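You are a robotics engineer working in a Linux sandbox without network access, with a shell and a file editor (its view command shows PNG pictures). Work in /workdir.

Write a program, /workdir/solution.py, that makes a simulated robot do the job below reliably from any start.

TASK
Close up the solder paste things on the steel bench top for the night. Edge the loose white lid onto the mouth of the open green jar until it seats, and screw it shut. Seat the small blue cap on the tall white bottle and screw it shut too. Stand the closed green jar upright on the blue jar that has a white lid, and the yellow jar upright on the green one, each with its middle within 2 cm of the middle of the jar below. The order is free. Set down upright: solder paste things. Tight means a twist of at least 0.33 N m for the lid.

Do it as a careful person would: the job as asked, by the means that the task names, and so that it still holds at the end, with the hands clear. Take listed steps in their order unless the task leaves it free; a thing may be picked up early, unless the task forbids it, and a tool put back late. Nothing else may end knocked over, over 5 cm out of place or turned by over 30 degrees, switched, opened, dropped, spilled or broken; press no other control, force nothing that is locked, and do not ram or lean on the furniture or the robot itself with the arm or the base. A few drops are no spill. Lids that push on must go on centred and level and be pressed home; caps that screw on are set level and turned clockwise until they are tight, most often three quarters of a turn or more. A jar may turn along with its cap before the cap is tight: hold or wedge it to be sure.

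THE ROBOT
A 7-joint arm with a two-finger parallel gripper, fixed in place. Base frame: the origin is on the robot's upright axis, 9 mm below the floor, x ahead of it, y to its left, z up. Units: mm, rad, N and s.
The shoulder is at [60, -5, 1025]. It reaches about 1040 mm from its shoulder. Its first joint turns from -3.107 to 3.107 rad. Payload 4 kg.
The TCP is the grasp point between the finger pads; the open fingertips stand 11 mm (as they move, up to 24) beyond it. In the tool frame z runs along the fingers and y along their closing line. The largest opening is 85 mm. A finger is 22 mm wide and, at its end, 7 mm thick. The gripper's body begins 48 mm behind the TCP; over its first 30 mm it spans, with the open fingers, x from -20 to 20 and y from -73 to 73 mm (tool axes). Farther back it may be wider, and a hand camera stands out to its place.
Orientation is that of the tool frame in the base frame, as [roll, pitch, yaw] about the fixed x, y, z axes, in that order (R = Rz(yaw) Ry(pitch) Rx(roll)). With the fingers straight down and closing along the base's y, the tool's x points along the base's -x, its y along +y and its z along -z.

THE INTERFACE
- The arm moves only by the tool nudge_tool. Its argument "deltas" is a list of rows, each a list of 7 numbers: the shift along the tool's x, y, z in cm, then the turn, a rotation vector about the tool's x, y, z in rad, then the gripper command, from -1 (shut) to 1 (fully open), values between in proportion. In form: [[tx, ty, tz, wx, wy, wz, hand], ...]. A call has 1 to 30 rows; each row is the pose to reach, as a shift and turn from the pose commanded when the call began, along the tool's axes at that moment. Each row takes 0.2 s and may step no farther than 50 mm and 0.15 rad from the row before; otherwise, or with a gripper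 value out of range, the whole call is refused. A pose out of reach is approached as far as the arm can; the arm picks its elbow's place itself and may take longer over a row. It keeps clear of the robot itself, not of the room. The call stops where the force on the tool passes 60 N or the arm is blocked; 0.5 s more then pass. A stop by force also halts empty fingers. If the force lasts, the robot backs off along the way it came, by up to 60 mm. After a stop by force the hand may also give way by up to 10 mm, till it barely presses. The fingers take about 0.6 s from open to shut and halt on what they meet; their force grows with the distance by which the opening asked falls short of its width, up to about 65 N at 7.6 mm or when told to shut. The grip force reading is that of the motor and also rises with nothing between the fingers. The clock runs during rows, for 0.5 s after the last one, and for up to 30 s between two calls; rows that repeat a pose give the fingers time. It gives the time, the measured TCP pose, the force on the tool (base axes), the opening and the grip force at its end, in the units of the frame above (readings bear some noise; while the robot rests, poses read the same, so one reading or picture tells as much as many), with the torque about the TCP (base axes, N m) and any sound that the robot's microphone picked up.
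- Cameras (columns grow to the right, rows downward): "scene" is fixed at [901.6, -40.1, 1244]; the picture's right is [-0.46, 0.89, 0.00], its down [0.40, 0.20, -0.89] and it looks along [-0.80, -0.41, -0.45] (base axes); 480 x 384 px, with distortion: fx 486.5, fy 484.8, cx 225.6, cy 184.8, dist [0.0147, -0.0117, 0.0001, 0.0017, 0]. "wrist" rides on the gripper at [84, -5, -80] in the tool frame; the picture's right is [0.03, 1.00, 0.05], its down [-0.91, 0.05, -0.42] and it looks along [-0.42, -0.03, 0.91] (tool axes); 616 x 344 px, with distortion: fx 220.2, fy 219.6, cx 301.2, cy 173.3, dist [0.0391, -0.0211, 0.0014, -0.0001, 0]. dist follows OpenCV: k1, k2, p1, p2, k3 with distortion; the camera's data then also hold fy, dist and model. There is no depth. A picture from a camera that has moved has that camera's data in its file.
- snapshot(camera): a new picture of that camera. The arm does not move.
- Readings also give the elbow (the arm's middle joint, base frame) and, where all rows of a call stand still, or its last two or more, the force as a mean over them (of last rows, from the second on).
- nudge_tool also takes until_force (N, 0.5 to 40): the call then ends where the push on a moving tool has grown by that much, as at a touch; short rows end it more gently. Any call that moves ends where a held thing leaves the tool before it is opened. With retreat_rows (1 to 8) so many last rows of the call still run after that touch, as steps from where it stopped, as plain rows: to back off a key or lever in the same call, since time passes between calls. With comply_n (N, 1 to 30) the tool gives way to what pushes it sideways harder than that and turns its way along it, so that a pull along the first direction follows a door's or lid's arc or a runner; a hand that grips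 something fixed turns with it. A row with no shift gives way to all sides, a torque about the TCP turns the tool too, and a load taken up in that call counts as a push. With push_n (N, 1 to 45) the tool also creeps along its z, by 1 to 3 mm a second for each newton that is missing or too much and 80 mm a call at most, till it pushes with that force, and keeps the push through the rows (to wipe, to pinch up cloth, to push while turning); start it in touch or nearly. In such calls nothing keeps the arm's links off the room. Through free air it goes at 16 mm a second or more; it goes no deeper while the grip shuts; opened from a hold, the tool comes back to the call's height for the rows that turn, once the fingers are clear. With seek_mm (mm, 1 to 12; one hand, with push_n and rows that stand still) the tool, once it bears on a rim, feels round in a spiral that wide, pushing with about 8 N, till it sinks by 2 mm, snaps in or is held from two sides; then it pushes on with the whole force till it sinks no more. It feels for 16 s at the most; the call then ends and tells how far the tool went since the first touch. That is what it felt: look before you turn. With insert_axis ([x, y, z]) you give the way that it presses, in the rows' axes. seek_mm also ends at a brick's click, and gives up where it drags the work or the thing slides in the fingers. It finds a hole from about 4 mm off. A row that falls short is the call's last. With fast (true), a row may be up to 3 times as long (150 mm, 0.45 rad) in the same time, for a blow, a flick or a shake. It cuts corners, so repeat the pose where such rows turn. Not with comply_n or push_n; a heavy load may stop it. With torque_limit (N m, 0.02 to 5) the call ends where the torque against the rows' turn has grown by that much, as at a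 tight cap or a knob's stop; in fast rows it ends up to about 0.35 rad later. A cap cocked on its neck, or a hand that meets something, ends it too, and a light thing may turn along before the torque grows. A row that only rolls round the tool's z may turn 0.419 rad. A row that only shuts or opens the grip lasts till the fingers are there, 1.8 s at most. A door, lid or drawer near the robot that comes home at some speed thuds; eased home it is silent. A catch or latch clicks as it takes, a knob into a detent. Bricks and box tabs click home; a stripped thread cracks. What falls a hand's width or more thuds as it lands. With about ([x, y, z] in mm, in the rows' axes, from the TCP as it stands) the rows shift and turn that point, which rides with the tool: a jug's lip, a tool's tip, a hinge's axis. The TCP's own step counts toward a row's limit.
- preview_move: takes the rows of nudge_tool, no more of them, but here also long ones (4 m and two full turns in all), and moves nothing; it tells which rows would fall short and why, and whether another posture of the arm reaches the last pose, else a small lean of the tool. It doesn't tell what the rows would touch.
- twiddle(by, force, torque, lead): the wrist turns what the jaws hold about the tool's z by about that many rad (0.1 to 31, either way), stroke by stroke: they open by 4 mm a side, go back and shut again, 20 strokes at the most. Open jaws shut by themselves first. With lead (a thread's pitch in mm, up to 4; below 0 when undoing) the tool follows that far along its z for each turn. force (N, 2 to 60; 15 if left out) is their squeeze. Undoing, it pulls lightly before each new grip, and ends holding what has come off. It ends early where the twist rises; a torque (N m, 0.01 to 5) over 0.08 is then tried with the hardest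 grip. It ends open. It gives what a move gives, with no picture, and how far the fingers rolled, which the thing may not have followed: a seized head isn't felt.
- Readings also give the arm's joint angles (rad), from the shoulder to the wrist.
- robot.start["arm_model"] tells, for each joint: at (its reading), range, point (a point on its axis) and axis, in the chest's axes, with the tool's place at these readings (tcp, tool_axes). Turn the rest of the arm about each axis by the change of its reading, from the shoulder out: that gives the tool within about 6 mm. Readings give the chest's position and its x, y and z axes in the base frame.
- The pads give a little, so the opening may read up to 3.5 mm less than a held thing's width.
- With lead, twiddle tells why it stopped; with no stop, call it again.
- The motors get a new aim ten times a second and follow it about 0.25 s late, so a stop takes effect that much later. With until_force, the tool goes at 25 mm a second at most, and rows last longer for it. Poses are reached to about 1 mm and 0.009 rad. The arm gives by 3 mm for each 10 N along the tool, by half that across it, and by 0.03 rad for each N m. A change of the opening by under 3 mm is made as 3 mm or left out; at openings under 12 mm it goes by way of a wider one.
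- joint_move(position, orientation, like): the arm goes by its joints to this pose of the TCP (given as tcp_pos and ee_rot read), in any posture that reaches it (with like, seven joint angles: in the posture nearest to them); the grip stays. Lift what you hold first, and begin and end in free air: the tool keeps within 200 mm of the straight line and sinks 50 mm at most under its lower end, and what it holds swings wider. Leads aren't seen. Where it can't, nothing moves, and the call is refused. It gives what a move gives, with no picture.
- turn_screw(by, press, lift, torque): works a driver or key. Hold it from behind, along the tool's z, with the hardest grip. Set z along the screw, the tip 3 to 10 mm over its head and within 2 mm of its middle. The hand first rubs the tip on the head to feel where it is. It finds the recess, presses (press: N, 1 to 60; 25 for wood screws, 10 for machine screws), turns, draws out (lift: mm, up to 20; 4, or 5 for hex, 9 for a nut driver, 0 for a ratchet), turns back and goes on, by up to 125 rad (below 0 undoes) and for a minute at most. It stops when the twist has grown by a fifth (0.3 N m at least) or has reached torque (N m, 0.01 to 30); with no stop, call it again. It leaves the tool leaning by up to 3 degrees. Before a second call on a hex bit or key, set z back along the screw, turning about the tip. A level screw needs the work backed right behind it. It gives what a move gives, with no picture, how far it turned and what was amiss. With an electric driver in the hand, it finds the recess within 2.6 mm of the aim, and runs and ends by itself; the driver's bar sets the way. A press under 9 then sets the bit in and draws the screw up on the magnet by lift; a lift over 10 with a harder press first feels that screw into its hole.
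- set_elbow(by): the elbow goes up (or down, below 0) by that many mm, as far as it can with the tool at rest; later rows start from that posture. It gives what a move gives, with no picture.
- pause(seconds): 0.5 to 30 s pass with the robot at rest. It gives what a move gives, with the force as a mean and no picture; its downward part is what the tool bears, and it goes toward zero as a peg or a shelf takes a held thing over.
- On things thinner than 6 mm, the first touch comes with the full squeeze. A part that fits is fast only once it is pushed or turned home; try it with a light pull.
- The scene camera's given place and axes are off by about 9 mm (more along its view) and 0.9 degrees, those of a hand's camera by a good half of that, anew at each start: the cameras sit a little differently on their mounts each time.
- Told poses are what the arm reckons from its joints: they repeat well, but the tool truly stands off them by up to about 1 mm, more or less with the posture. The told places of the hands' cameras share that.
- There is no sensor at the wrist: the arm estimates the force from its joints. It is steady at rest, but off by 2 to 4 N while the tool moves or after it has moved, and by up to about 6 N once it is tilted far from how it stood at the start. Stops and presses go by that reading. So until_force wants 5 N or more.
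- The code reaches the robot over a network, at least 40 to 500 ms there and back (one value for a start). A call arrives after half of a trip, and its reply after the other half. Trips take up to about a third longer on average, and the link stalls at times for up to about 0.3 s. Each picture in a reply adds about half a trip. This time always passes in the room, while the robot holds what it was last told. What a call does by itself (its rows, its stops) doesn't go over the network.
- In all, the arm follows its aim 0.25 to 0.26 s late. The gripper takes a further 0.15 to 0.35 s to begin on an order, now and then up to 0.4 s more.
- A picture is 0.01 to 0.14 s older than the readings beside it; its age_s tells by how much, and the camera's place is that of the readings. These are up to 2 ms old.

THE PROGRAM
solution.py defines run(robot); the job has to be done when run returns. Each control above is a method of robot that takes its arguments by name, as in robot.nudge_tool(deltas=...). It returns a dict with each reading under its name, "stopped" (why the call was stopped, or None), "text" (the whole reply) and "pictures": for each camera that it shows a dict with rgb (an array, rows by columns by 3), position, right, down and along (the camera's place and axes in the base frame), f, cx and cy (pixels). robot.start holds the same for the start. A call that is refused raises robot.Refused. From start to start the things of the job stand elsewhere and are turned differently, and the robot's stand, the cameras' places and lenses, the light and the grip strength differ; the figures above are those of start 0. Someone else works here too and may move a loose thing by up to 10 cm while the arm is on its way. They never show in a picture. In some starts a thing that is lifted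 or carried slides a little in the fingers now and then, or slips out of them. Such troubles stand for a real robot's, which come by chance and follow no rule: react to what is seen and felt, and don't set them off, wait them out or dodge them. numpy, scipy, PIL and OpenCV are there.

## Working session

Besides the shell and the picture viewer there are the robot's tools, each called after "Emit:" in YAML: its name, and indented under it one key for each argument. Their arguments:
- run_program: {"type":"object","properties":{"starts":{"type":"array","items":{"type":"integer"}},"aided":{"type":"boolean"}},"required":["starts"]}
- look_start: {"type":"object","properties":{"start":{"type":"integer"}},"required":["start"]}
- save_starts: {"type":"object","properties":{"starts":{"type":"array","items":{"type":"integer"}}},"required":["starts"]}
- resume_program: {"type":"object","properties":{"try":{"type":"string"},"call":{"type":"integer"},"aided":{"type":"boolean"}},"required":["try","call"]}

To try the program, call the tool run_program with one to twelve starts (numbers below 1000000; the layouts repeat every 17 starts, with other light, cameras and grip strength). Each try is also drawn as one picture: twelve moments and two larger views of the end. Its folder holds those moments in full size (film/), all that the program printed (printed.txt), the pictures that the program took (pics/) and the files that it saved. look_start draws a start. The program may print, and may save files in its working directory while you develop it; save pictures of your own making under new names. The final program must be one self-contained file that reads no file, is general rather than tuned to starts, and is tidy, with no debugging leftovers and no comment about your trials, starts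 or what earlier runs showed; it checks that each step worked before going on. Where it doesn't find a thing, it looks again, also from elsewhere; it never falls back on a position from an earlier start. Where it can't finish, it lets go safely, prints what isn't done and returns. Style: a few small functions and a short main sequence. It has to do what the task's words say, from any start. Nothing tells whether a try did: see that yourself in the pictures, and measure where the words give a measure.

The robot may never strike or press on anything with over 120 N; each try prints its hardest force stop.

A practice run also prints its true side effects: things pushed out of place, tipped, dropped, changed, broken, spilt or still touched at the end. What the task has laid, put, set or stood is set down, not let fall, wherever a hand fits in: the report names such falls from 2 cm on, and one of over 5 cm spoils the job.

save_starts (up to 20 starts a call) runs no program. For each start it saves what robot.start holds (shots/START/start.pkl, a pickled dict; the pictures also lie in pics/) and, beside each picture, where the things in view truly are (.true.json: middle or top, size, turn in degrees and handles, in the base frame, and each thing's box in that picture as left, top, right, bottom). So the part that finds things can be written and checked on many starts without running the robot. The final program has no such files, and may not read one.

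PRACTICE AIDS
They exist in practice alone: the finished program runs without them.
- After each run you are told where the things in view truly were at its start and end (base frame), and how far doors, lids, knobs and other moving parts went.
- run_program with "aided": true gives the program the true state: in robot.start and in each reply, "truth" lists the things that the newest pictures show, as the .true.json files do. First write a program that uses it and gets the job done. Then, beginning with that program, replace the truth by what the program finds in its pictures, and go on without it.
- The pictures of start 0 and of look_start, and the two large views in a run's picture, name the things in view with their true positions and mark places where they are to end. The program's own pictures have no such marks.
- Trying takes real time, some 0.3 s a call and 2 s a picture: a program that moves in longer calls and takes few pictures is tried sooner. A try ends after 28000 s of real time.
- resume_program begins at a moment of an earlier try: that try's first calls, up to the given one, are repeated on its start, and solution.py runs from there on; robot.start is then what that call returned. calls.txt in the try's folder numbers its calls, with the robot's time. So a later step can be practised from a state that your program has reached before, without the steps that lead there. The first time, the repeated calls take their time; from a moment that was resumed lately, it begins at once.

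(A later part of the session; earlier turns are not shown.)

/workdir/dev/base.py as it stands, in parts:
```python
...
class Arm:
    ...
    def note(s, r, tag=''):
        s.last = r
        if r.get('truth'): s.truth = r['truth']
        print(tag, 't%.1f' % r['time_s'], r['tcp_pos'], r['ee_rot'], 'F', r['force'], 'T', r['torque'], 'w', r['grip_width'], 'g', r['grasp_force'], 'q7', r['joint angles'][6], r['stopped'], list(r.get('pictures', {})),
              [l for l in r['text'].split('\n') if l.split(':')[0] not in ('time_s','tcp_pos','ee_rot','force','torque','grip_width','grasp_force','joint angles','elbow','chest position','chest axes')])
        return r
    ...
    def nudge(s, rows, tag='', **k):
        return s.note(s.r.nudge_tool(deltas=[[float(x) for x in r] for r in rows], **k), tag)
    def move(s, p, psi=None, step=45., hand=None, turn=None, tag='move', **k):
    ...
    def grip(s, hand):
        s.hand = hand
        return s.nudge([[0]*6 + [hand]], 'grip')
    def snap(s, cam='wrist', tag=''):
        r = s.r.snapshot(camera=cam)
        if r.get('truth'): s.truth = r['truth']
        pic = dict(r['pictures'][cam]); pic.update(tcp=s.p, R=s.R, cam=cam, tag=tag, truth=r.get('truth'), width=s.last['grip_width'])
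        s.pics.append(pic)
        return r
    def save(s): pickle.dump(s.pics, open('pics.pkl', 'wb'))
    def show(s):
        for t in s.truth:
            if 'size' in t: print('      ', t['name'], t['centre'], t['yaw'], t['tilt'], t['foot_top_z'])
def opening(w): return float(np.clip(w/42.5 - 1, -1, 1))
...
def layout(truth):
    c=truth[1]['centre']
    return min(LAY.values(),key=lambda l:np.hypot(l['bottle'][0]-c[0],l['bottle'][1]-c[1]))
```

Emit:
run_program:
  starts: [2]
  aided: true

```text
start 2: the program ran to its end; ended at 46 s after 34 calls; force stops 0; side effects: bench paste/cap is still touched; picture: runs/005_start2/film.png
truly, at the start (base frame, mm): solder paste jar middle [414.0, -301.0, 801.0], turned -125.0 degrees; alcohol bottle middle [428.0, -567.0, 864.0], turned 67.0 degrees; solder paste jar middle [585.0, -63.0, 801.0], turned -158.0 degrees; solder paste jar middle [670.0, 38.0, 801.0], turned 65.0 degrees; lid middle [585.0, -63.0, 832.0], turned -158.0 degrees; lid middle [388.0, -216.0, 777.0], turned 51.0 degrees; lid middle [509.0, -273.0, 773.0], turned 6.0 degrees; lid middle [670.0, 38.0, 832.0], turned 65.0 degrees; paste mixer start button middle [708.0, -183.0, 817.0], slid to -0.0 (shut 0.0, open 4.0); viscometer spindle middle [607.0, -505.0, 1006.0], turned to 0.0 degrees (shut 0.0, open 360.0)
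truly, at the end (base frame, mm): solder paste jar middle [417.0, -301.0, 801.0], turned 78.0 degrees; alcohol bottle middle [428.0, -567.0, 864.0], turned 67.0 degrees; solder paste jar middle [585.0, -63.0, 801.0], turned -158.0 degrees; solder paste jar middle [670.0, 38.0, 801.0], turned 65.0 degrees; lid middle [417.0, -301.0, 833.0], turned -17.0 degrees; lid middle [388.0, -216.0, 777.0], turned 51.0 degrees; viscometer power switch middle [538.0, -446.0, 811.0], turned to 0.0 degrees (shut 0.0, open 90.0); spatulas drawer middle [490.0, -253.0, 605.0], slid to 0.0 (shut 0.0, open 352.0); paste spatula middle [397.0, -187.0, 585.0], turned -120.0 degrees; lid middle [585.0, -63.0, 832.0], turned -158.0 degrees; paste mixer start button middle [708.0, -183.0, 817.0], slid to -0.0 (shut 0.0, open 4.0); viscometer spindle middle [607.0, -505.0, 1006.0], turned to 0.0 degrees (shut 0.0, open 360.0); paste mixer time dial middle [766.0, -106.0, 811.0], turned to 0.0 degrees (shut 0.0, open 180.0); viscometer head middle [641.0, -538.0, 1098.0], slid to 0.0 (shut 0.0, open 54.0); lid middle [670.0, 38.0, 832.0], turned 65.0 degrees
truly, parts that move: paste mixer start button slides from 0 (shut) to 4 (open) mm: -0 at the start, -0 to -0 on the way, -0 at the end; viscometer spindle turns from 0 (shut) to 360 (open) degrees: 0 at the start, 0 to 0 on the way, 0 at the end; viscometer power switch turns from 0 (shut) to 90 (open) degrees: 0 at the start, 0 to 0 on the way, 0 at the end; spatulas drawer slides from 0 (shut) to 352 (open) mm: 0 at the start, 0 to 0 on the way, 0 at the end; paste mixer time dial turns from 0 (shut) to 180 (open) degrees: 0 at the start, 0 to 0 on the way, 0 at the end; viscometer head slides from 0 (shut) to 54 (open) mm: 0 at the start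, 0 to 0 on the way, 0 at the end; paste mixer lid turns from 0 (shut) to 85 (open) degrees: -0 at the start, -0 to -0 on the way, -0 at the end; paste mixer power switch turns from 0 (shut) to 90 (open) degrees: 0 at the start, 0 to 0 on the way, 0 at the end
    lid [388.0, -216.0, 777.0] 51.0 0 [766.0, 788.0]
       paste spatula [397.0, -187.0, 585.0] -120.0 0 [577.0, 593.0]
       lid [585.0, -63.0, 832.0] -158.0 0 [825.0, 839.0]
       lid [670.0, 38.0, 832.0] 65.0 0 [825.0, 839.0]
cw t38.8 [417.3, -300.8, 848.9] [3.142, -0.007, -1.189] F [-2.7, 3.0, 24.1] T [0.34, -0.03, 0.07] w 54.5 g 41.1 q7 -0.415 None [] ["joints allow a turn about the tool's z of: [3.491, -4.538]"]
       solder paste jar [417.0, -301.0, 801.0] 78.0 0 [766.0, 836.0]
       alcohol bottle [428.0, -567.0, 864.0] 67.0 0 [766.0, 962.0]
       solder paste jar [585.0, -63.0, 801.0] -158.0 0 [766.0, 836.0]
       solder paste jar [670.0, 38.0, 801.0] 65.0 0 [766.0, 836.0]
       lid [417.0, -301.0, 834.0] 98.0 0 [826.0, 841.0]
       lid [388.0, -216.0, 777.0] 51.0 0 [766.0, 788.0]
       paste spatula [397.0, -187.0, 585.0] -120.0 0 [577.0, 593.0]
       lid [585.0, -63.0, 832.0] -158.0 0 [825.0, 839.0]
       lid [670.0, 38.0, 832.0] 65.0 0 [825.0, 839.0]
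cw t41.7 [417.3, -300.9, 848.4] [-3.138, -0.002, -2.196] F [0.9, 3.8, 23.9] T [0.27, 0.54, 0.1] w 54.5 g 40.9 q7 -1.218 None [] ["joints allow a turn about the tool's z of: [2.443, -5.411]"]
       solder paste jar [417.0, -301.0, 801.0] 78.0 0 [766.0, 836.0]
       alcohol bottle [428.0, -567.0, 864.0] 67.0 0 [766.0, 962.0]
       solder paste jar [585.0, -63.0, 801.0] -158.0 0 [766.0, 836.0]
       solder paste jar [670.0, 38.0, 801.0] 65.0 0 [766.0, 836.0]
       lid [417.0, -301.0, 833.0] 40.0 0 [826.0, 840.0]
       lid [388.0, -216.0, 777.0] 51.0 0 [766.0, 788.0]
       paste spatula [397.0, -187.0, 585.0] -120.0 0 [577.0, 593.0]
       lid [585.0, -63.0, 832.0] -158.0 0 [825.0, 839.0]
       lid [670.0, 38.0, 832.0] 65.0 0 [825.0, 839.0]
cw t44.9 [417.4, -301.0, 847.6] [-3.136, 0.007, 3.088] F [-0.8, 4.6, 26.1] T [0.33, 0.07, 0.09] w 54.5 g 40.4 q7 -2.025 None [] ["joints allow a turn about the tool's z of: [1.571, -6.283]"]
       solder paste jar [417.0, -301.0, 801.0] 78.0 0 [766.0, 836.0]
       alcohol bottle [428.0, -567.0, 864.0] 67.0 0 [766.0, 962.0]
       solder paste jar [585.0, -63.0, 801.0] -158.0 0 [766.0, 836.0]
       solder paste jar [670.0, 38.0, 801.0] 65.0 0 [766.0, 836.0]
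       lid [417.0, -301.0, 833.0] -17.0 0 [825.0, 840.0]
       lid [388.0, -216.0, 777.0] 51.0 0 [766.0, 788.0]
       paste spatula [397.0, -187.0, 585.0] -120.0 0 [577.0, 593.0]
       lid [585.0, -63.0, 832.0] -158.0 0 [825.0, 839.0]
       lid [670.0, 38.0, 832.0] 65.0 0 [825.0, 839.0]
```

```bash
cd /workdir; ls runs/005_start2 runs/005_start2/*/ | head -60; grep -v -E "^ +(alcohol|paste spat|.*\[(585|670|388))" runs/005_start2/printed.txt | sed 's/"joints allow a turn about the tool.s z of//'
```

```text
runs/005_start2:
calls.txt
film
film.png
pics
pics.pkl
printed.txt
solution.py

runs/005_start2/film/:
00_0s.png
01_6s.png
02_11s.png
03_11s.png
04_17s.png
05_23s.png
06_30s.png
07_36s.png
08_42s.png
09_42s.png
10_46s.png
11_46s.png

runs/005_start2/pics/:
000_scene.json
000_scene.png
000_wrist.json
000_wrist.png
002_wrist.json
002_wrist.png
004_wrist.json
004_wrist.png
011_wrist.json
011_wrist.png
013_wrist.json
013_wrist.png
016_wrist.json
016_wrist.png
018_wrist.json
018_wrist.png
020_wrist.json
020_wrist.png
023_wrist.json
023_wrist.png
025_wrist.json
025_wrist.png
028_wrist.json
028_wrist.png
030_wrist.json
030_wrist.png
033_wrist.json
033_wrist.png
035_wrist.json
035_wrist.png
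038_wrist.json
038_wrist.png
040_wrist.json
040_wrist.png
041_scene.json
041_scene.png
<class 'list'> 
move t2.1 [509.6, -272.9, 914.9] [3.135, 0.003, -2.793] F [-1.0, -1.5, -1.0] T [0.28, -0.07, 0.15] w 75.2 g 0.1 q7 -1.993 None [] [: [1.571, -6.109]"]
1.9021430015563965
taken ['stopped', 'text', 'taken', 'truth', 'pictures']
2.751324415206909
move t4.2 [508.3, -274.3, 816.6] [-3.137, -0.003, -2.791] F [1.5, -0.6, -1.3] T [0.13, 0.25, 0.11] w 75.2 g 0.1 q7 -1.941 None [] [: [1.571, -6.109]"]
move t6.3 [508.9, -272.1, 806.5] [-3.137, -0.003, -2.791] F [1.5, -1.9, -2.0] T [0.31, 0.21, 0.1] w 60.5 g 0.0 q7 -1.937 None [] [: [1.571, -6.109]"]
move t8.5 [509.3, -272.6, 784.9] [3.14, -0.002, -2.791] F [0.5, -1.9, -0.7] T [0.33, 0.09, 0.15] w 60.5 g 0.1 q7 -1.918 stopped in row 1: the force on the tool changed by as much as was asked; the commanded pose now lies on the row's line, as far along as the tool got [] [: [1.571, -6.109]", "stopped in row 1: the force on the tool changed by as much as was asked; the commanded pose now lies on the row's line, as far along as the tool got"]
move t9.5 [509.6, -272.6, 788.1] [3.14, -0.002, -2.791] F [0.6, -1.7, -2.3] T [0.2, 0.05, 0.11] w 60.5 g 0.1 q7 -1.92 None [] [: [1.571, -6.109]"]
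grip t11.5 [509.4, -272.4, 788.4] [3.14, 0.005, -2.798] F [0.1, -1.5, -2.2] T [0.21, 0.0, 0.08] w 54.5 g 40.4 q7 -1.92 None [] ['mean force: [0.26, -1.61, -2.18]', : [1.571, -6.109]"]
       solder paste jar [414.0, -301.0, 801.0] -125.0 0 [766.0, 836.0]
       lid [509.0, -272.0, 774.0] 7.0 0 [766.0, 781.0]
move t14.2 [509.0, -273.1, 895.2] [-3.141, 0.0, -2.791] F [-0.8, -3.4, -1.4] T [0.58, -0.11, -0.06] w 54.5 g 40.7 q7 -1.976 None [] [: [1.571, -6.109]"]
       solder paste jar [414.0, -301.0, 801.0] -125.0 0 [766.0, 836.0]
       lid [509.0, -273.0, 880.0] 7.0 0 [873.0, 888.0]
move t17.0 [414.1, -301.9, 896.8] [-3.141, 0.0, -2.791] F [0.8, -1.0, -0.8] T [0.21, 0.03, 0.12] w 54.5 g 40.7 q7 -1.799 None [] [: [1.92, -6.109]"]
move t18.6 [414.7, -301.1, 866.7] [-3.14, 0.0, -2.791] F [-0.8, 0.2, -1.0] T [0.02, -0.18, 0.09] w 54.5 g 41.3 q7 -1.775 None [] [: [1.92, -6.109]"]
       solder paste jar [414.0, -301.0, 801.0] -125.0 0 [766.0, 836.0]
       lid [414.0, -301.0, 852.0] 7.0 0 [844.0, 859.0]
move t21.0 [413.5, -300.7, 849.8] [-3.141, 0.0, -2.789] F [-1.2, -1.5, 0.6] T [0.35, -0.27, 0.18] w 54.5 g 41.1 q7 -1.756 stopped in row 1: the force on the tool changed by as much as was asked; the commanded pose now lies on the row's line, as far along as the tool got [] [: [1.92, -6.109]", "stopped in row 1: the force on the tool changed by as much as was asked; the commanded pose now lies on the row's line, as far along as the tool got"]
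       solder paste jar [413.0, -301.0, 801.0] -125.0 0 [766.0, 836.0]
       lid [413.0, -301.0, 835.0] 7.0 0 [828.0, 842.0]
push t23.4 [414.2, -301.2, 849.8] [-3.14, 0.002, -2.791] F [-3.7, -0.2, 13.9] T [0.37, -0.06, 0.15] w 54.5 g 41.1 q7 -1.756 None [] ['mean force: [-3.74, -0.1, 13.3]', : [1.92, -6.109]"]
       solder paste jar [414.0, -301.0, 801.0] -124.0 0 [766.0, 836.0]
       lid [414.0, -301.0, 835.0] 7.0 0 [828.0, 842.0]
ccw t26.6 [416.4, -300.0, 850.0] [-3.14, -0.002, -1.597] F [1.0, -0.3, 10.2] T [0.35, 0.29, 0.09] w 54.5 g 40.8 q7 -0.78 None [] [: [3.142, -4.887]"]
       solder paste jar [416.0, -300.0, 801.0] -59.0 0 [766.0, 836.0]
       lid [416.0, -300.0, 835.0] 75.0 0 [828.0, 842.0]
ccw t29.8 [416.1, -301.7, 850.1] [3.14, -0.007, -0.4] F [0.3, 1.1, 9.1] T [-0.1, -0.01, 0.14] w 54.5 g 40.5 q7 0.202 None [] [: [4.363, -3.665]"]
       solder paste jar [416.0, -302.0, 801.0] 9.0 0 [766.0, 836.0]
       lid [416.0, -302.0, 835.0] 144.0 0 [828.0, 842.0]
ccw t33.0 [417.2, -300.8, 850.1] [3.138, -0.004, 0.803] F [2.4, -1.2, 10.9] T [0.57, 0.08, 0.0] w 54.5 g 41.2 q7 1.183 None [] [: [5.585, -2.443]"]
       solder paste jar [417.0, -301.0, 801.0] 78.0 0 [766.0, 836.0]
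       lid [417.0, -301.0, 835.0] -147.0 0 [828.0, 842.0]
cw t35.9 [417.2, -300.7, 849.7] [3.14, -0.005, -0.19] F [-2.0, 2.5, 22.2] T [0.54, 0.01, 0.12] w 54.5 g 40.6 q7 0.387 None [] [: [4.538, -3.491]"]
       solder paste jar [417.0, -301.0, 801.0] 78.0 0 [766.0, 836.0]
       lid [417.0, -301.0, 834.0] 156.0 0 [827.0, 842.0]
cw t38.8 [417.3, -300.8, 848.9] [3.142, -0.007, -1.189] F [-2.7, 3.0, 24.1] T [0.34, -0.03, 0.07] w 54.5 g 41.1 q7 -0.415 None [] [: [3.491, -4.538]"]
       solder paste jar [417.0, -301.0, 801.0] 78.0 0 [766.0, 836.0]
       lid [417.0, -301.0, 834.0] 98.0 0 [826.0, 841.0]
cw t41.7 [417.3, -300.9, 848.4] [-3.138, -0.002, -2.196] F [0.9, 3.8, 23.9] T [0.27, 0.54, 0.1] w 54.5 g 40.9 q7 -1.218 None [] [: [2.443, -5.411]"]
       solder paste jar [417.0, -301.0, 801.0] 78.0 0 [766.0, 836.0]
       lid [417.0, -301.0, 833.0] 40.0 0 [826.0, 840.0]
cw t44.9 [417.4, -301.0, 847.6] [-3.136, 0.007, 3.088] F [-0.8, 4.6, 26.1] T [0.33, 0.07, 0.09] w 54.5 g 40.4 q7 -2.025 None [] [: [1.571, -6.283]"]
       solder paste jar [417.0, -301.0, 801.0] 78.0 0 [766.0, 836.0]
       lid [417.0, -301.0, 833.0] -17.0 0 [825.0, 840.0]
```

View /workdir/runs/005_start2/film.png

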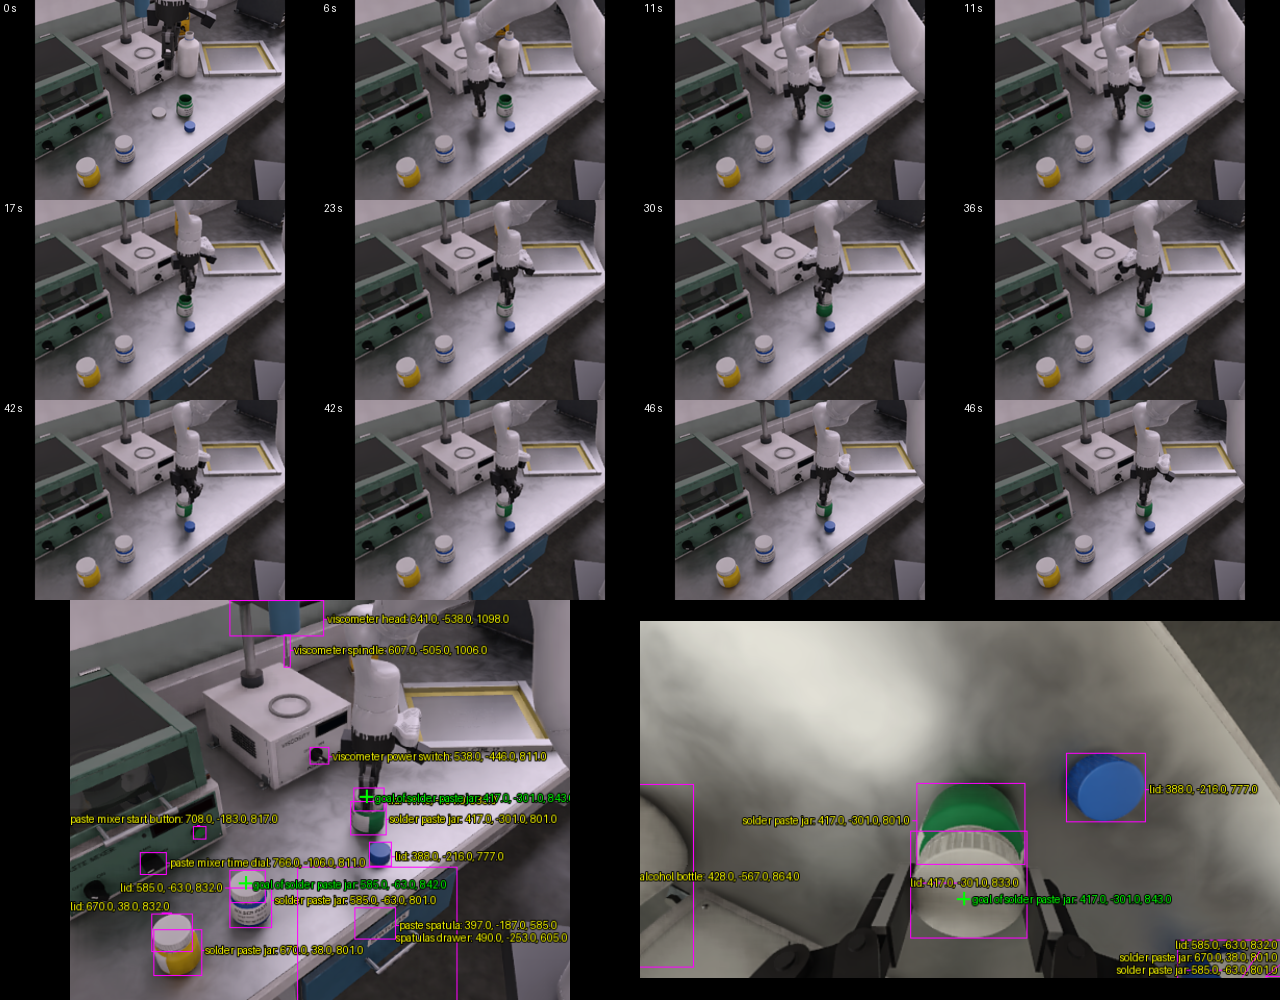

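```bash
cd /workdir; tail -5 runs/005_start2/calls.txt | cut -c1-200; sed -i "s/\[l for l in r\['text'\].split('\\\\n') if l.split(':')\[0\] not in (/[l for l in r['text'].split('\\\\n') if not l.startswith(('joints allow','stopped in')) and l.split(':')[0] not in (/; s/r\['stopped'\], list(r.get('pictures', {})),/str(r['stopped'])[:90],/" dev/base.py
python3 - <<'E'
p='/workdir/dev/base.py'; t=open(p).read()
t=t.replace("if 'size' in t: print(","if 'size' in t and np.hypot(t['centre'][0]-s.p[0],t['centre'][1]-s.p[1])<50 and t['centre'][2]>700: print(")
open(p,'w').write(t)
E
cat > dev/e2.py <<'E'
def run(robot):
    a = Arm(robot); a.hand=-1
    a.snap(); a.show()
    L = layout(a.truth); cap, b = L['cap'], L['bottle']; z0 = b[2]
    a.note(robot.pause(seconds=1),'pause')
    a.nudge([[0]*6+[-1]]*5, 'push', push_n=45)
    for i in range(8):
        a.nudge([[0,0,0,0,0,.04*min(j,3),-1] for j in range(1,7)], 'cw', push_n=45); a.snap(); a.show()
    a.note(robot.pause(seconds=1),'pause')
    a.nudge([[0,0,-1.2,0,0,0,-1]]*2,'unload')
    a.grip(opening(75)); a.snap(); a.show()
    a.move(a.p+[0,0,80])
    psi=np.radians(-60)
    a.move([*cap[:2], z0+150], psi, hand=opening(60))
    a.move([*cap[:2], z0+27], psi); a.snap()
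    a.grip(-1); a.snap(); a.show()
    h = a.p[2]-z0
    a.move([*cap[:2], b[3]+60], psi)
    a.move([*b[:2], b[3]+60], np.radians(80)); a.snap()
    a.move([*b[:2], b[3]+h+8]); a.snap(); a.show()
    a.move([*b[:2], b[3]+h-25], until_force=8); a.snap(); a.show()
    a.nudge([[0]*6+[-1]]*5, 'push', push_n=20); a.snap(); a.show()
    for i in range(4):
        a.nudge([[0,0,0,0,0,.2*j,-1] for j in range(1,6)], 'cw', push_n=25, torque_limit=.3); a.snap(); a.show()
    for i in range(9):
        a.nudge([[0,0,0,0,0,.05*min(j,3),-1] for j in range(1,7)], 'cw', push_n=45); a.snap(); a.show()
    a.save()
E
cat dev/base.py dev/e2.py > solution.py
```

```text
30 41.7 s nudge_tool
31 42.1 s snapshot
32 44.9 s nudge_tool
33 45.2 s snapshot
34 45.7 s snapshot
```

Emit:
resume_program:
  try: "runs/005_start2"
  call: 32
  aided: true

```text
start 2: the program ran to its end; ended at 138 s after 64 calls; force stops 0; side effects: bench bottle is still touched; bench bottle/cap is still touched; picture: runs/006_start2/film.png
truly, at the start (base frame, mm): solder paste jar middle [414.0, -301.0, 801.0], turned -125.0 degrees; alcohol bottle middle [428.0, -567.0, 864.0], turned 67.0 degrees; solder paste jar middle [585.0, -63.0, 801.0], turned -158.0 degrees; solder paste jar middle [670.0, 38.0, 801.0], turned 65.0 degrees; lid middle [585.0, -63.0, 832.0], turned -158.0 degrees; lid middle [388.0, -216.0, 777.0], turned 51.0 degrees; lid middle [509.0, -273.0, 773.0], turned 6.0 degrees; lid middle [670.0, 38.0, 832.0], turned 65.0 degrees; paste mixer start button middle [708.0, -183.0, 817.0], slid to -0.0 (shut 0.0, open 4.0); viscometer spindle middle [607.0, -505.0, 1006.0], turned to 0.0 degrees (shut 0.0, open 360.0)
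truly, at the end (base frame, mm): solder paste jar middle [419.0, -304.0, 801.0], turned 67.0 degrees; alcohol bottle middle [429.0, -568.0, 864.0], turned 42.0 degrees; solder paste jar middle [585.0, -63.0, 801.0], turned -158.0 degrees; solder paste jar middle [670.0, 38.0, 801.0], turned 65.0 degrees; lid middle [429.0, -568.0, 955.0], turned -107.0 degrees; viscometer spindle middle [607.0, -505.0, 1006.0], turned to 0.0 degrees (shut 0.0, open 360.0); viscometer power switch middle [538.0, -446.0, 811.0], turned to 0.0 degrees (shut 0.0, open 90.0); viscometer head middle [641.0, -538.0, 1098.0], slid to 0.0 (shut 0.0, open 54.0); lid middle [419.0, -304.0, 832.0], turned -72.0 degrees; paste stencil middle [206.0, -713.0, 776.0], turned -170.0 degrees; tension gauge middle [490.0, -916.0, 834.0], turned -159.0 degrees
truly, parts that move: paste mixer start button slides from 0 (shut) to 4 (open) mm: -0 at the start, -0 to -0 on the way, -0 at the end; viscometer spindle turns from 0 (shut) to 360 (open) degrees: 0 at the start, 0 to 0 on the way, 0 at the end; viscometer power switch turns from 0 (shut) to 90 (open) degrees: 0 at the start, 0 to 0 on the way, 0 at the end; spatulas drawer slides from 0 (shut) to 352 (open) mm: 0 at the start, 0 to 0 on the way, 0 at the end; paste mixer time dial turns from 0 (shut) to 180 (open) degrees: 0 at the start, 0 to 0 on the way, 0 at the end; viscometer head slides from 0 (shut) to 54 (open) mm: 0 at the start, 0 to 0 on the way, 0 at the end; paste mixer lid turns from 0 (shut) to 85 (open) degrees: -0 at the start, -0 to -0 on the way, -0 at the end; paste mixer power switch turns from 0 (shut) to 90 (open) degrees: 0 at the start, 0 to 0 on the way, 0 at the end
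 bottle [428.0, -566.0, 864.0] 67.0 0 [766.0, 962.0]
       lid [428.0, -566.0, 955.0] -50.0 0 [944.0, 966.0]
cw t118.8 [429.3, -565.7, 971.3] [-3.121, 0.009, -2.946] F [-4.6, 5.2, 45.2] T [0.93, -0.11, 0.07] w 38.8 g 40.6 q7 -1.848 None ['mean force: [-4.49, 5.21, 44.9]']
       alcohol bottle [428.0, -566.0, 864.0] 67.0 0 [766.0, 962.0]
       lid [428.0, -566.0, 955.0] -59.0 0 [944.0, 966.0]
cw t121.3 [429.4, -566.1, 970.9] [-3.121, 0.012, -3.093] F [-1.9, 4.3, 44.2] T [0.6, -0.07, 0.09] w 38.8 g 40.7 q7 -1.99 None ['mean force: [-2.42, 5.74, 45.07]']
       alcohol bottle [428.0, -566.0, 864.0] 67.0 0 [766.0, 962.0]
       lid [428.0, -566.0, 955.0] -67.0 0 [944.0, 965.0]
cw t123.9 [429.5, -566.3, 970.8] [-3.12, 0.016, 3.037] F [-1.8, 6.2, 45.2] T [0.47, 0.12, 0.1] w 38.8 g 41.2 q7 -2.138 None ['mean force: [-1.77, 5.68, 44.79]']
       alcohol bottle [428.0, -566.0, 864.0] 67.0 0 [766.0, 962.0]
       lid [428.0, -566.0, 955.0] -76.0 0 [944.0, 965.0]
cw t126.5 [430.1, -566.7, 970.6] [-3.124, 0.019, 2.901] F [-1.6, 5.1, 45.2] T [0.51, 0.13, 0.54] w 38.8 g 40.6 q7 -2.272 None ['mean force: [-1.41, 5.1, 44.84]']
       alcohol bottle [429.0, -566.0, 864.0] 65.0 0 [766.0, 962.0]
       lid [429.0, -566.0, 955.0] -84.0 0 [944.0, 965.0]
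cw t129.1 [431.5, -567.6, 969.8] [-3.124, 0.03, 2.752] F [-0.5, 3.2, 44.5] T [0.5, 0.02, 0.73] w 38.8 g 40.6 q7 -2.414 None ['mean force: [-0.49, 2.88, 44.01]']
       alcohol bottle [430.0, -567.0, 864.0] 57.0 0 [766.0, 962.0]
       lid [430.0, -567.0, 955.0] -92.0 0 [944.0, 965.0]
cw t131.8 [430.9, -568.6, 968.8] [-3.126, 0.035, 2.606] F [1.9, 0.9, 44.6] T [0.17, 0.03, 0.74] w 38.8 g 40.7 q7 -2.553 None ['mean force: [1.78, 0.91, 44.41]']
       alcohol bottle [430.0, -568.0, 864.0] 50.0 0 [766.0, 962.0]
       lid [430.0, -568.0, 955.0] -99.0 0 [944.0, 965.0]
cw t134.3 [430.8, -568.9, 961.7] [-3.129, 0.03, 2.45] F [0.4, 0.3, 44.1] T [0.2, -0.02, 0.61] w 38.5 g 39.5 q7 -2.702 None ['mean force: [0.47, 0.05, 42.4]']
       alcohol bottle [430.0, -568.0, 864.0] 48.0 0 [766.0, 962.0]
       lid [430.0, -568.0, 955.0] -100.0 0 [944.0, 965.0]
cw t137.4 [429.8, -569.0, 961.0] [-3.14, 0.029, 2.306] F [-1.6, 0.6, 1.1] T [0.41, -0.17, 0.23] w 38.5 g 40.2 q7 -2.836 stopped in row 6: the arm was blocked (hand on something outside); the commanded pose is n ['mean force: [-2.4, 0.48, 44.91]', 'stops so far: 1']
       alcohol bottle [429.0, -568.0, 864.0] 42.0 0 [766.0, 962.0]
       lid [429.0, -568.0, 955.0] -107.0 0 [944.0, 965.0]
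```

```bash
cd /workdir; head -n -24 runs/006_start2/printed.txt | cut -c1-210; grep blocked runs/006_start2/printed.txt
```

```text
       solder paste jar [417.0, -301.0, 801.0] 78.0 0 [766.0, 836.0]
       lid [417.0, -301.0, 833.0] -17.0 0 [825.0, 840.0]
pause t47.2 [417.1, -301.1, 847.6] [-3.135, 0.009, 3.087] F [-0.8, 4.4, 26.4] T [0.24, 0.08, 0.05] w 54.5 g 41.0 q7 -2.023 None ['mean force: [-0.68, 4.8, 26.25]']
push t49.1 [417.0, -301.3, 847.3] [3.14, 0.014, 3.089] F [-4.8, 7.7, 45.1] T [0.57, 0.14, 0.1] w 54.5 g 40.6 q7 -2.012 None ['mean force: [-4.2, 7.59, 42.01]']
cw t51.2 [417.0, -301.3, 847.1] [3.14, 0.017, 2.967] F [-4.8, 7.5, 46.1] T [0.68, 0.25, 0.14] w 54.5 g 40.9 q7 -2.108 None ['mean force: [-4.72, 6.91, 45.53]']
       solder paste jar [417.0, -301.0, 801.0] 78.0 0 [766.0, 836.0]
       lid [417.0, -301.0, 832.0] -24.0 0 [825.0, 840.0]
cw t53.7 [416.8, -301.2, 846.9] [3.14, 0.019, 2.85] F [-4.1, 6.6, 45.8] T [0.55, 0.25, 0.1] w 54.5 g 40.9 q7 -2.203 None ['mean force: [-4.15, 6.61, 45.71]']
       solder paste jar [417.0, -301.0, 801.0] 78.0 0 [766.0, 836.0]
       lid [417.0, -301.0, 832.0] -31.0 0 [825.0, 840.0]
cw t56.3 [416.8, -301.3, 846.6] [3.134, 0.017, 2.728] F [-4.4, 7.3, 45.6] T [0.44, 0.2, 0.17] w 54.5 g 40.7 q7 -2.3 None ['mean force: [-4.23, 7.09, 45.2]']
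       solder paste jar [417.0, -301.0, 801.0] 78.0 0 [766.0, 836.0]
       lid [417.0, -301.0, 832.0] -38.0 0 [825.0, 840.0]
cw t58.9 [417.0, -301.4, 846.4] [3.135, 0.017, 2.609] F [-4.6, 7.3, 45.0] T [0.44, 0.09, 0.1] w 54.5 g 40.5 q7 -2.402 None ['mean force: [-4.43, 7.21, 45.01]']
       solder paste jar [417.0, -301.0, 801.0] 78.0 0 [766.0, 836.0]
       lid [417.0, -301.0, 832.0] -45.0 0 [825.0, 839.0]
cw t61.5 [417.3, -301.4, 846.3] [3.136, 0.019, 2.49] F [-5.2, 5.5, 44.8] T [0.47, 0.15, 0.24] w 54.5 g 40.5 q7 -2.501 None ['mean force: [-5.27, 5.51, 45.38]']
       solder paste jar [417.0, -301.0, 801.0] 78.0 0 [766.0, 836.0]
       lid [417.0, -301.0, 832.0] -51.0 0 [825.0, 839.0]
cw t64.1 [417.4, -301.4, 846.2] [3.138, 0.019, 2.373] F [-4.3, 5.3, 45.2] T [0.45, 0.1, 0.17] w 54.5 g 41.3 q7 -2.601 None ['mean force: [-4.3, 5.21, 44.94]']
       solder paste jar [417.0, -301.0, 801.0] 78.0 0 [766.0, 836.0]
       lid [417.0, -301.0, 832.0] -58.0 0 [825.0, 839.0]
cw t66.7 [418.9, -302.9, 846.0] [3.138, 0.019, 2.259] F [-2.8, 4.8, 44.5] T [0.23, 0.0, 0.48] w 54.5 g 40.5 q7 -2.7 None ['mean force: [-2.91, 4.75, 44.43]']
       solder paste jar [419.0, -303.0, 801.0] 74.0 0 [766.0, 836.0]
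       lid [419.0, -303.0, 832.0] -65.0 0 [825.0, 839.0]
cw t69.3 [419.6, -305.0, 845.4] [3.133, 0.021, 2.136] F [-0.7, 1.9, 44.3] T [0.02, -0.06, 0.38] w 54.5 g 40.6 q7 -2.796 None ['mean force: [-0.83, 1.69, 44.99]']
       solder paste jar [420.0, -305.0, 801.0] 67.0 0 [766.0, 836.0]
       lid [420.0, -305.0, 832.0] -71.0 0 [825.0, 839.0]
pause t71.7 [419.6, -305.0, 845.4] [3.135, 0.021, 2.135] F [-0.7, 1.8, 44.2] T [0.0, -0.06, 0.3] w 54.5 g 40.7 q7 -2.8 None ['mean force: [-0.62, 1.85, 44.27]']
unload t73.0 [418.8, -304.6, 845.4] [3.135, 0.019, 2.13] F [3.0, -3.4, 19.7] T [0.12, -0.34, 0.17] w 54.5 g 40.9 q7 -2.803 None []
grip t74.9 [418.6, -304.5, 845.5] [3.133, 0.019, 2.13] F [-0.4, -1.6, -0.6] T [0.26, -0.08, 0.15] w 75.2 g 0.1 q7 -2.801 None ['mean force: [-0.55, -1.55, -0.5]']
       solder paste jar [419.0, -304.0, 801.0] 67.0 0 [766.0, 836.0]
       lid [419.0, -304.0, 832.0] -72.0 0 [825.0, 839.0]
move t76.8 [415.1, -301.1, 913.6] [-3.131, -0.014, 2.13] F [-2.0, -2.1, -1.4] T [0.39, -0.36, 0.01] w 75.2 g 0.0 q7 -2.902 None []
move t82.4 [388.9, -216.1, 916.0] [-3.142, 0.002, -1.047] F [-2.7, -2.4, -1.9] T [0.41, -0.28, 0.21] w 60.0 g 0.0 q7 -0.342 None []
move t83.8 [387.6, -214.9, 793.0] [3.14, 0.005, -1.049] F [-2.3, -1.6, -0.9] T [0.37, -0.33, 0.14] w 60.0 g 0.0 q7 -0.255 None []
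grip t86.3 [387.8, -216.0, 793.4] [-3.141, 0.002, -1.049] F [-1.7, -1.8, -0.2] T [0.32, -0.19, 0.07] w 38.5 g 40.7 q7 -0.251 None ['mean force: [-1.69, -1.56, -0.58]']
       lid [388.0, -217.0, 777.0] 51.0 0 [766.0, 788.0]
move t89.1 [388.1, -216.4, 1021.9] [-3.141, 0.002, -1.049] F [-0.5, -2.7, -3.4] T [0.46, -0.1, 0.1] w 38.5 g 40.6 q7 -0.386 None []
move t94.1 [426.8, -559.1, 1021.8] [3.133, 0.003, 1.348] F [0.7, -0.5, -0.7] T [0.15, 0.21, 0.2] w 38.5 g 40.5 q7 2.334 None ['out of reach, approached as far as the arm can: row 19 (row 19: joint 4 at its end 
move t95.8 [427.9, -566.6, 997.9] [-3.14, -0.001, 1.348] F [-1.2, -1.9, -0.2] T [0.24, -0.18, 0.12] w 38.5 g 40.9 q7 2.337 None []
       alcohol bottle [428.0, -567.0, 864.0] 67.0 0 [766.0, 962.0]
       lid [428.0, -565.0, 981.0] -172.0 0 [970.0, 992.0]
move t98.8 [427.6, -567.5, 973.8] [3.14, 0.0, 1.345] F [-1.1, -0.7, -0.3] T [0.08, -0.32, 0.04] w 38.5 g 40.9 q7 2.328 stopped in row 1: the force on the tool changed by as much as was asked; the commanded pos 
       alcohol bottle [428.0, -566.0, 864.0] 67.0 0 [766.0, 962.0]
       lid [428.0, -566.0, 958.0] -172.0 0 [947.0, 968.0]
push t101.2 [427.6, -567.3, 973.8] [3.138, 0.005, 1.346] F [-2.1, 0.7, 18.9] T [0.36, -0.33, 0.06] w 38.5 g 40.4 q7 2.327 None ['mean force: [-1.85, 0.23, 14.22]']
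       alcohol bottle [428.0, -566.0, 864.0] 67.0 0 [766.0, 962.0]
       lid [428.0, -566.0, 958.0] -172.0 0 [947.0, 968.0]
cw t104.1 [426.9, -566.4, 973.5] [3.136, 0.002, 0.349] F [-2.4, 2.0, 25.2] T [0.55, 0.42, 0.04] w 38.5 g 40.3 q7 1.354 None []
       alcohol bottle [428.0, -566.0, 864.0] 67.0 0 [766.0, 962.0]
       lid [428.0, -566.0, 957.0] 131.0 0 [946.0, 968.0]
cw t107.6 [427.0, -565.3, 972.8] [3.138, -0.007, -0.647] F [-4.5, 4.9, 24.6] T [0.55, -0.06, 0.11] w 38.5 g 40.6 q7 0.384 None []
       alcohol bottle [428.0, -566.0, 864.0] 67.0 0 [766.0, 962.0]
       lid [428.0, -566.0, 956.0] 74.0 0 [946.0, 967.0]
cw t110.5 [428.2, -565.2, 972.4] [-3.137, -0.011, -1.649] F [-2.2, 5.2, 25.9] T [0.53, 0.12, 0.08] w 38.5 g 40.8 q7 -0.592 None []
       alcohol bottle [428.0, -566.0, 864.0] 67.0 0 [766.0, 962.0]
       lid [428.0, -567.0, 956.0] 16.0 0 [945.0, 966.0]
cw t113.6 [429.3, -565.3, 971.8] [-3.131, -0.009, -2.648] F [0.7, 0.3, 24.1] T [0.49, 0.3, 0.04] w 38.5 g 40.8 q7 -1.567 None []
       alcohol bottle [428.0, -566.0, 864.0] 67.0 0 [766.0, 962.0]
       lid [428.0, -566.0, 955.0] -41.0 0 [944.0, 966.0]
cw t116.1 [429.2, -565.5, 971.5] [-3.121, 0.0, -2.796] F [-2.3, 4.5, 44.7] T [0.69, 0.21, 0.14] w 38.8 g 40.6 q7 -1.705 None ['mean force: [-2.29, 4.35, 43.8]']
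       alcohol bottle [428.0, -566.0, 864.0] 67.0 0 [766.0, 962.0]
       lid [428.0, -566.0, 955.0] -50.0 0 [944.0, 966.0]
cw t137.4 [429.8, -569.0, 961.0] [-3.14, 0.029, 2.306] F [-1.6, 0.6, 1.1] T [0.41, -0.17, 0.23] w 38.5 g 40.2 q7 -2.836 stopped in row 6: the arm was blocked (hand on something outside); the commanded pose is n ['mean force: [-2.4, 0.48, 44.91]', 'stops so far: 1']
```

```bash
cd /workdir; cat > dev/e3.py <<'E'
def run(robot):
    a = Arm(robot)
    L = layout(a.truth); g = L['green']; z0 = g[2]
    az=np.arctan2(g[1],g[0]-60); psi = az+np.sign(a.last['joint angles'][6])*2.3
    a.move([*g[:2], z0+260], psi, hand=opening(70))
    a.move([*g[:2], g[3]+11], psi); a.move([*g[:2], g[3]+11], psi)
    a.grip(-1)
    a.nudge([[0]*6+[-1]]*6, 'push', push_n=45)
    for sg in (1,1,1,-1,-1,-1):
        a.nudge([[0,0,0,0,0,sg*.05*j,-1] for j in range(1,4)], 'turn%d'%sg, push_n=45)
    for k,lim in enumerate((.33,.38,.43,.48)):
        a.nudge([[0]*6+[-1]]*6, 'unpush', push_n=1)
        a.nudge([[0]*6+[-1]]*6, 'push', push_n=45)
        a.nudge([[0,0,0,0,0,(-1)**k*.05*j,-1] for j in range(1,9)], 'lim%.2f'%lim, push_n=45, torque_limit=lim)
    a.nudge([[0,0,.1*j,0,0,0,-1] for j in range(1,5)], 'more')
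    for sg in (1,1,-1,-1):
        a.nudge([[0,0,0,0,0,sg*.05*j,-1] for j in range(1,4)], 'turn%d'%sg)
    a.nudge([[0]*6+[-1]]*6, 'unpush', push_n=1)
    a.move([*g[:2], g[3]+20]); a.note(robot.pause(seconds=1),'weigh')
    a.move([*g[:2], g[3]+0], until_force=6); a.grip(1); a.move([*g[:2], g[3]+20]); a.note(robot.pause(seconds=1),'empty')
E
cat dev/base.py dev/e3.py > solution.py
```

```text
(no output)
```

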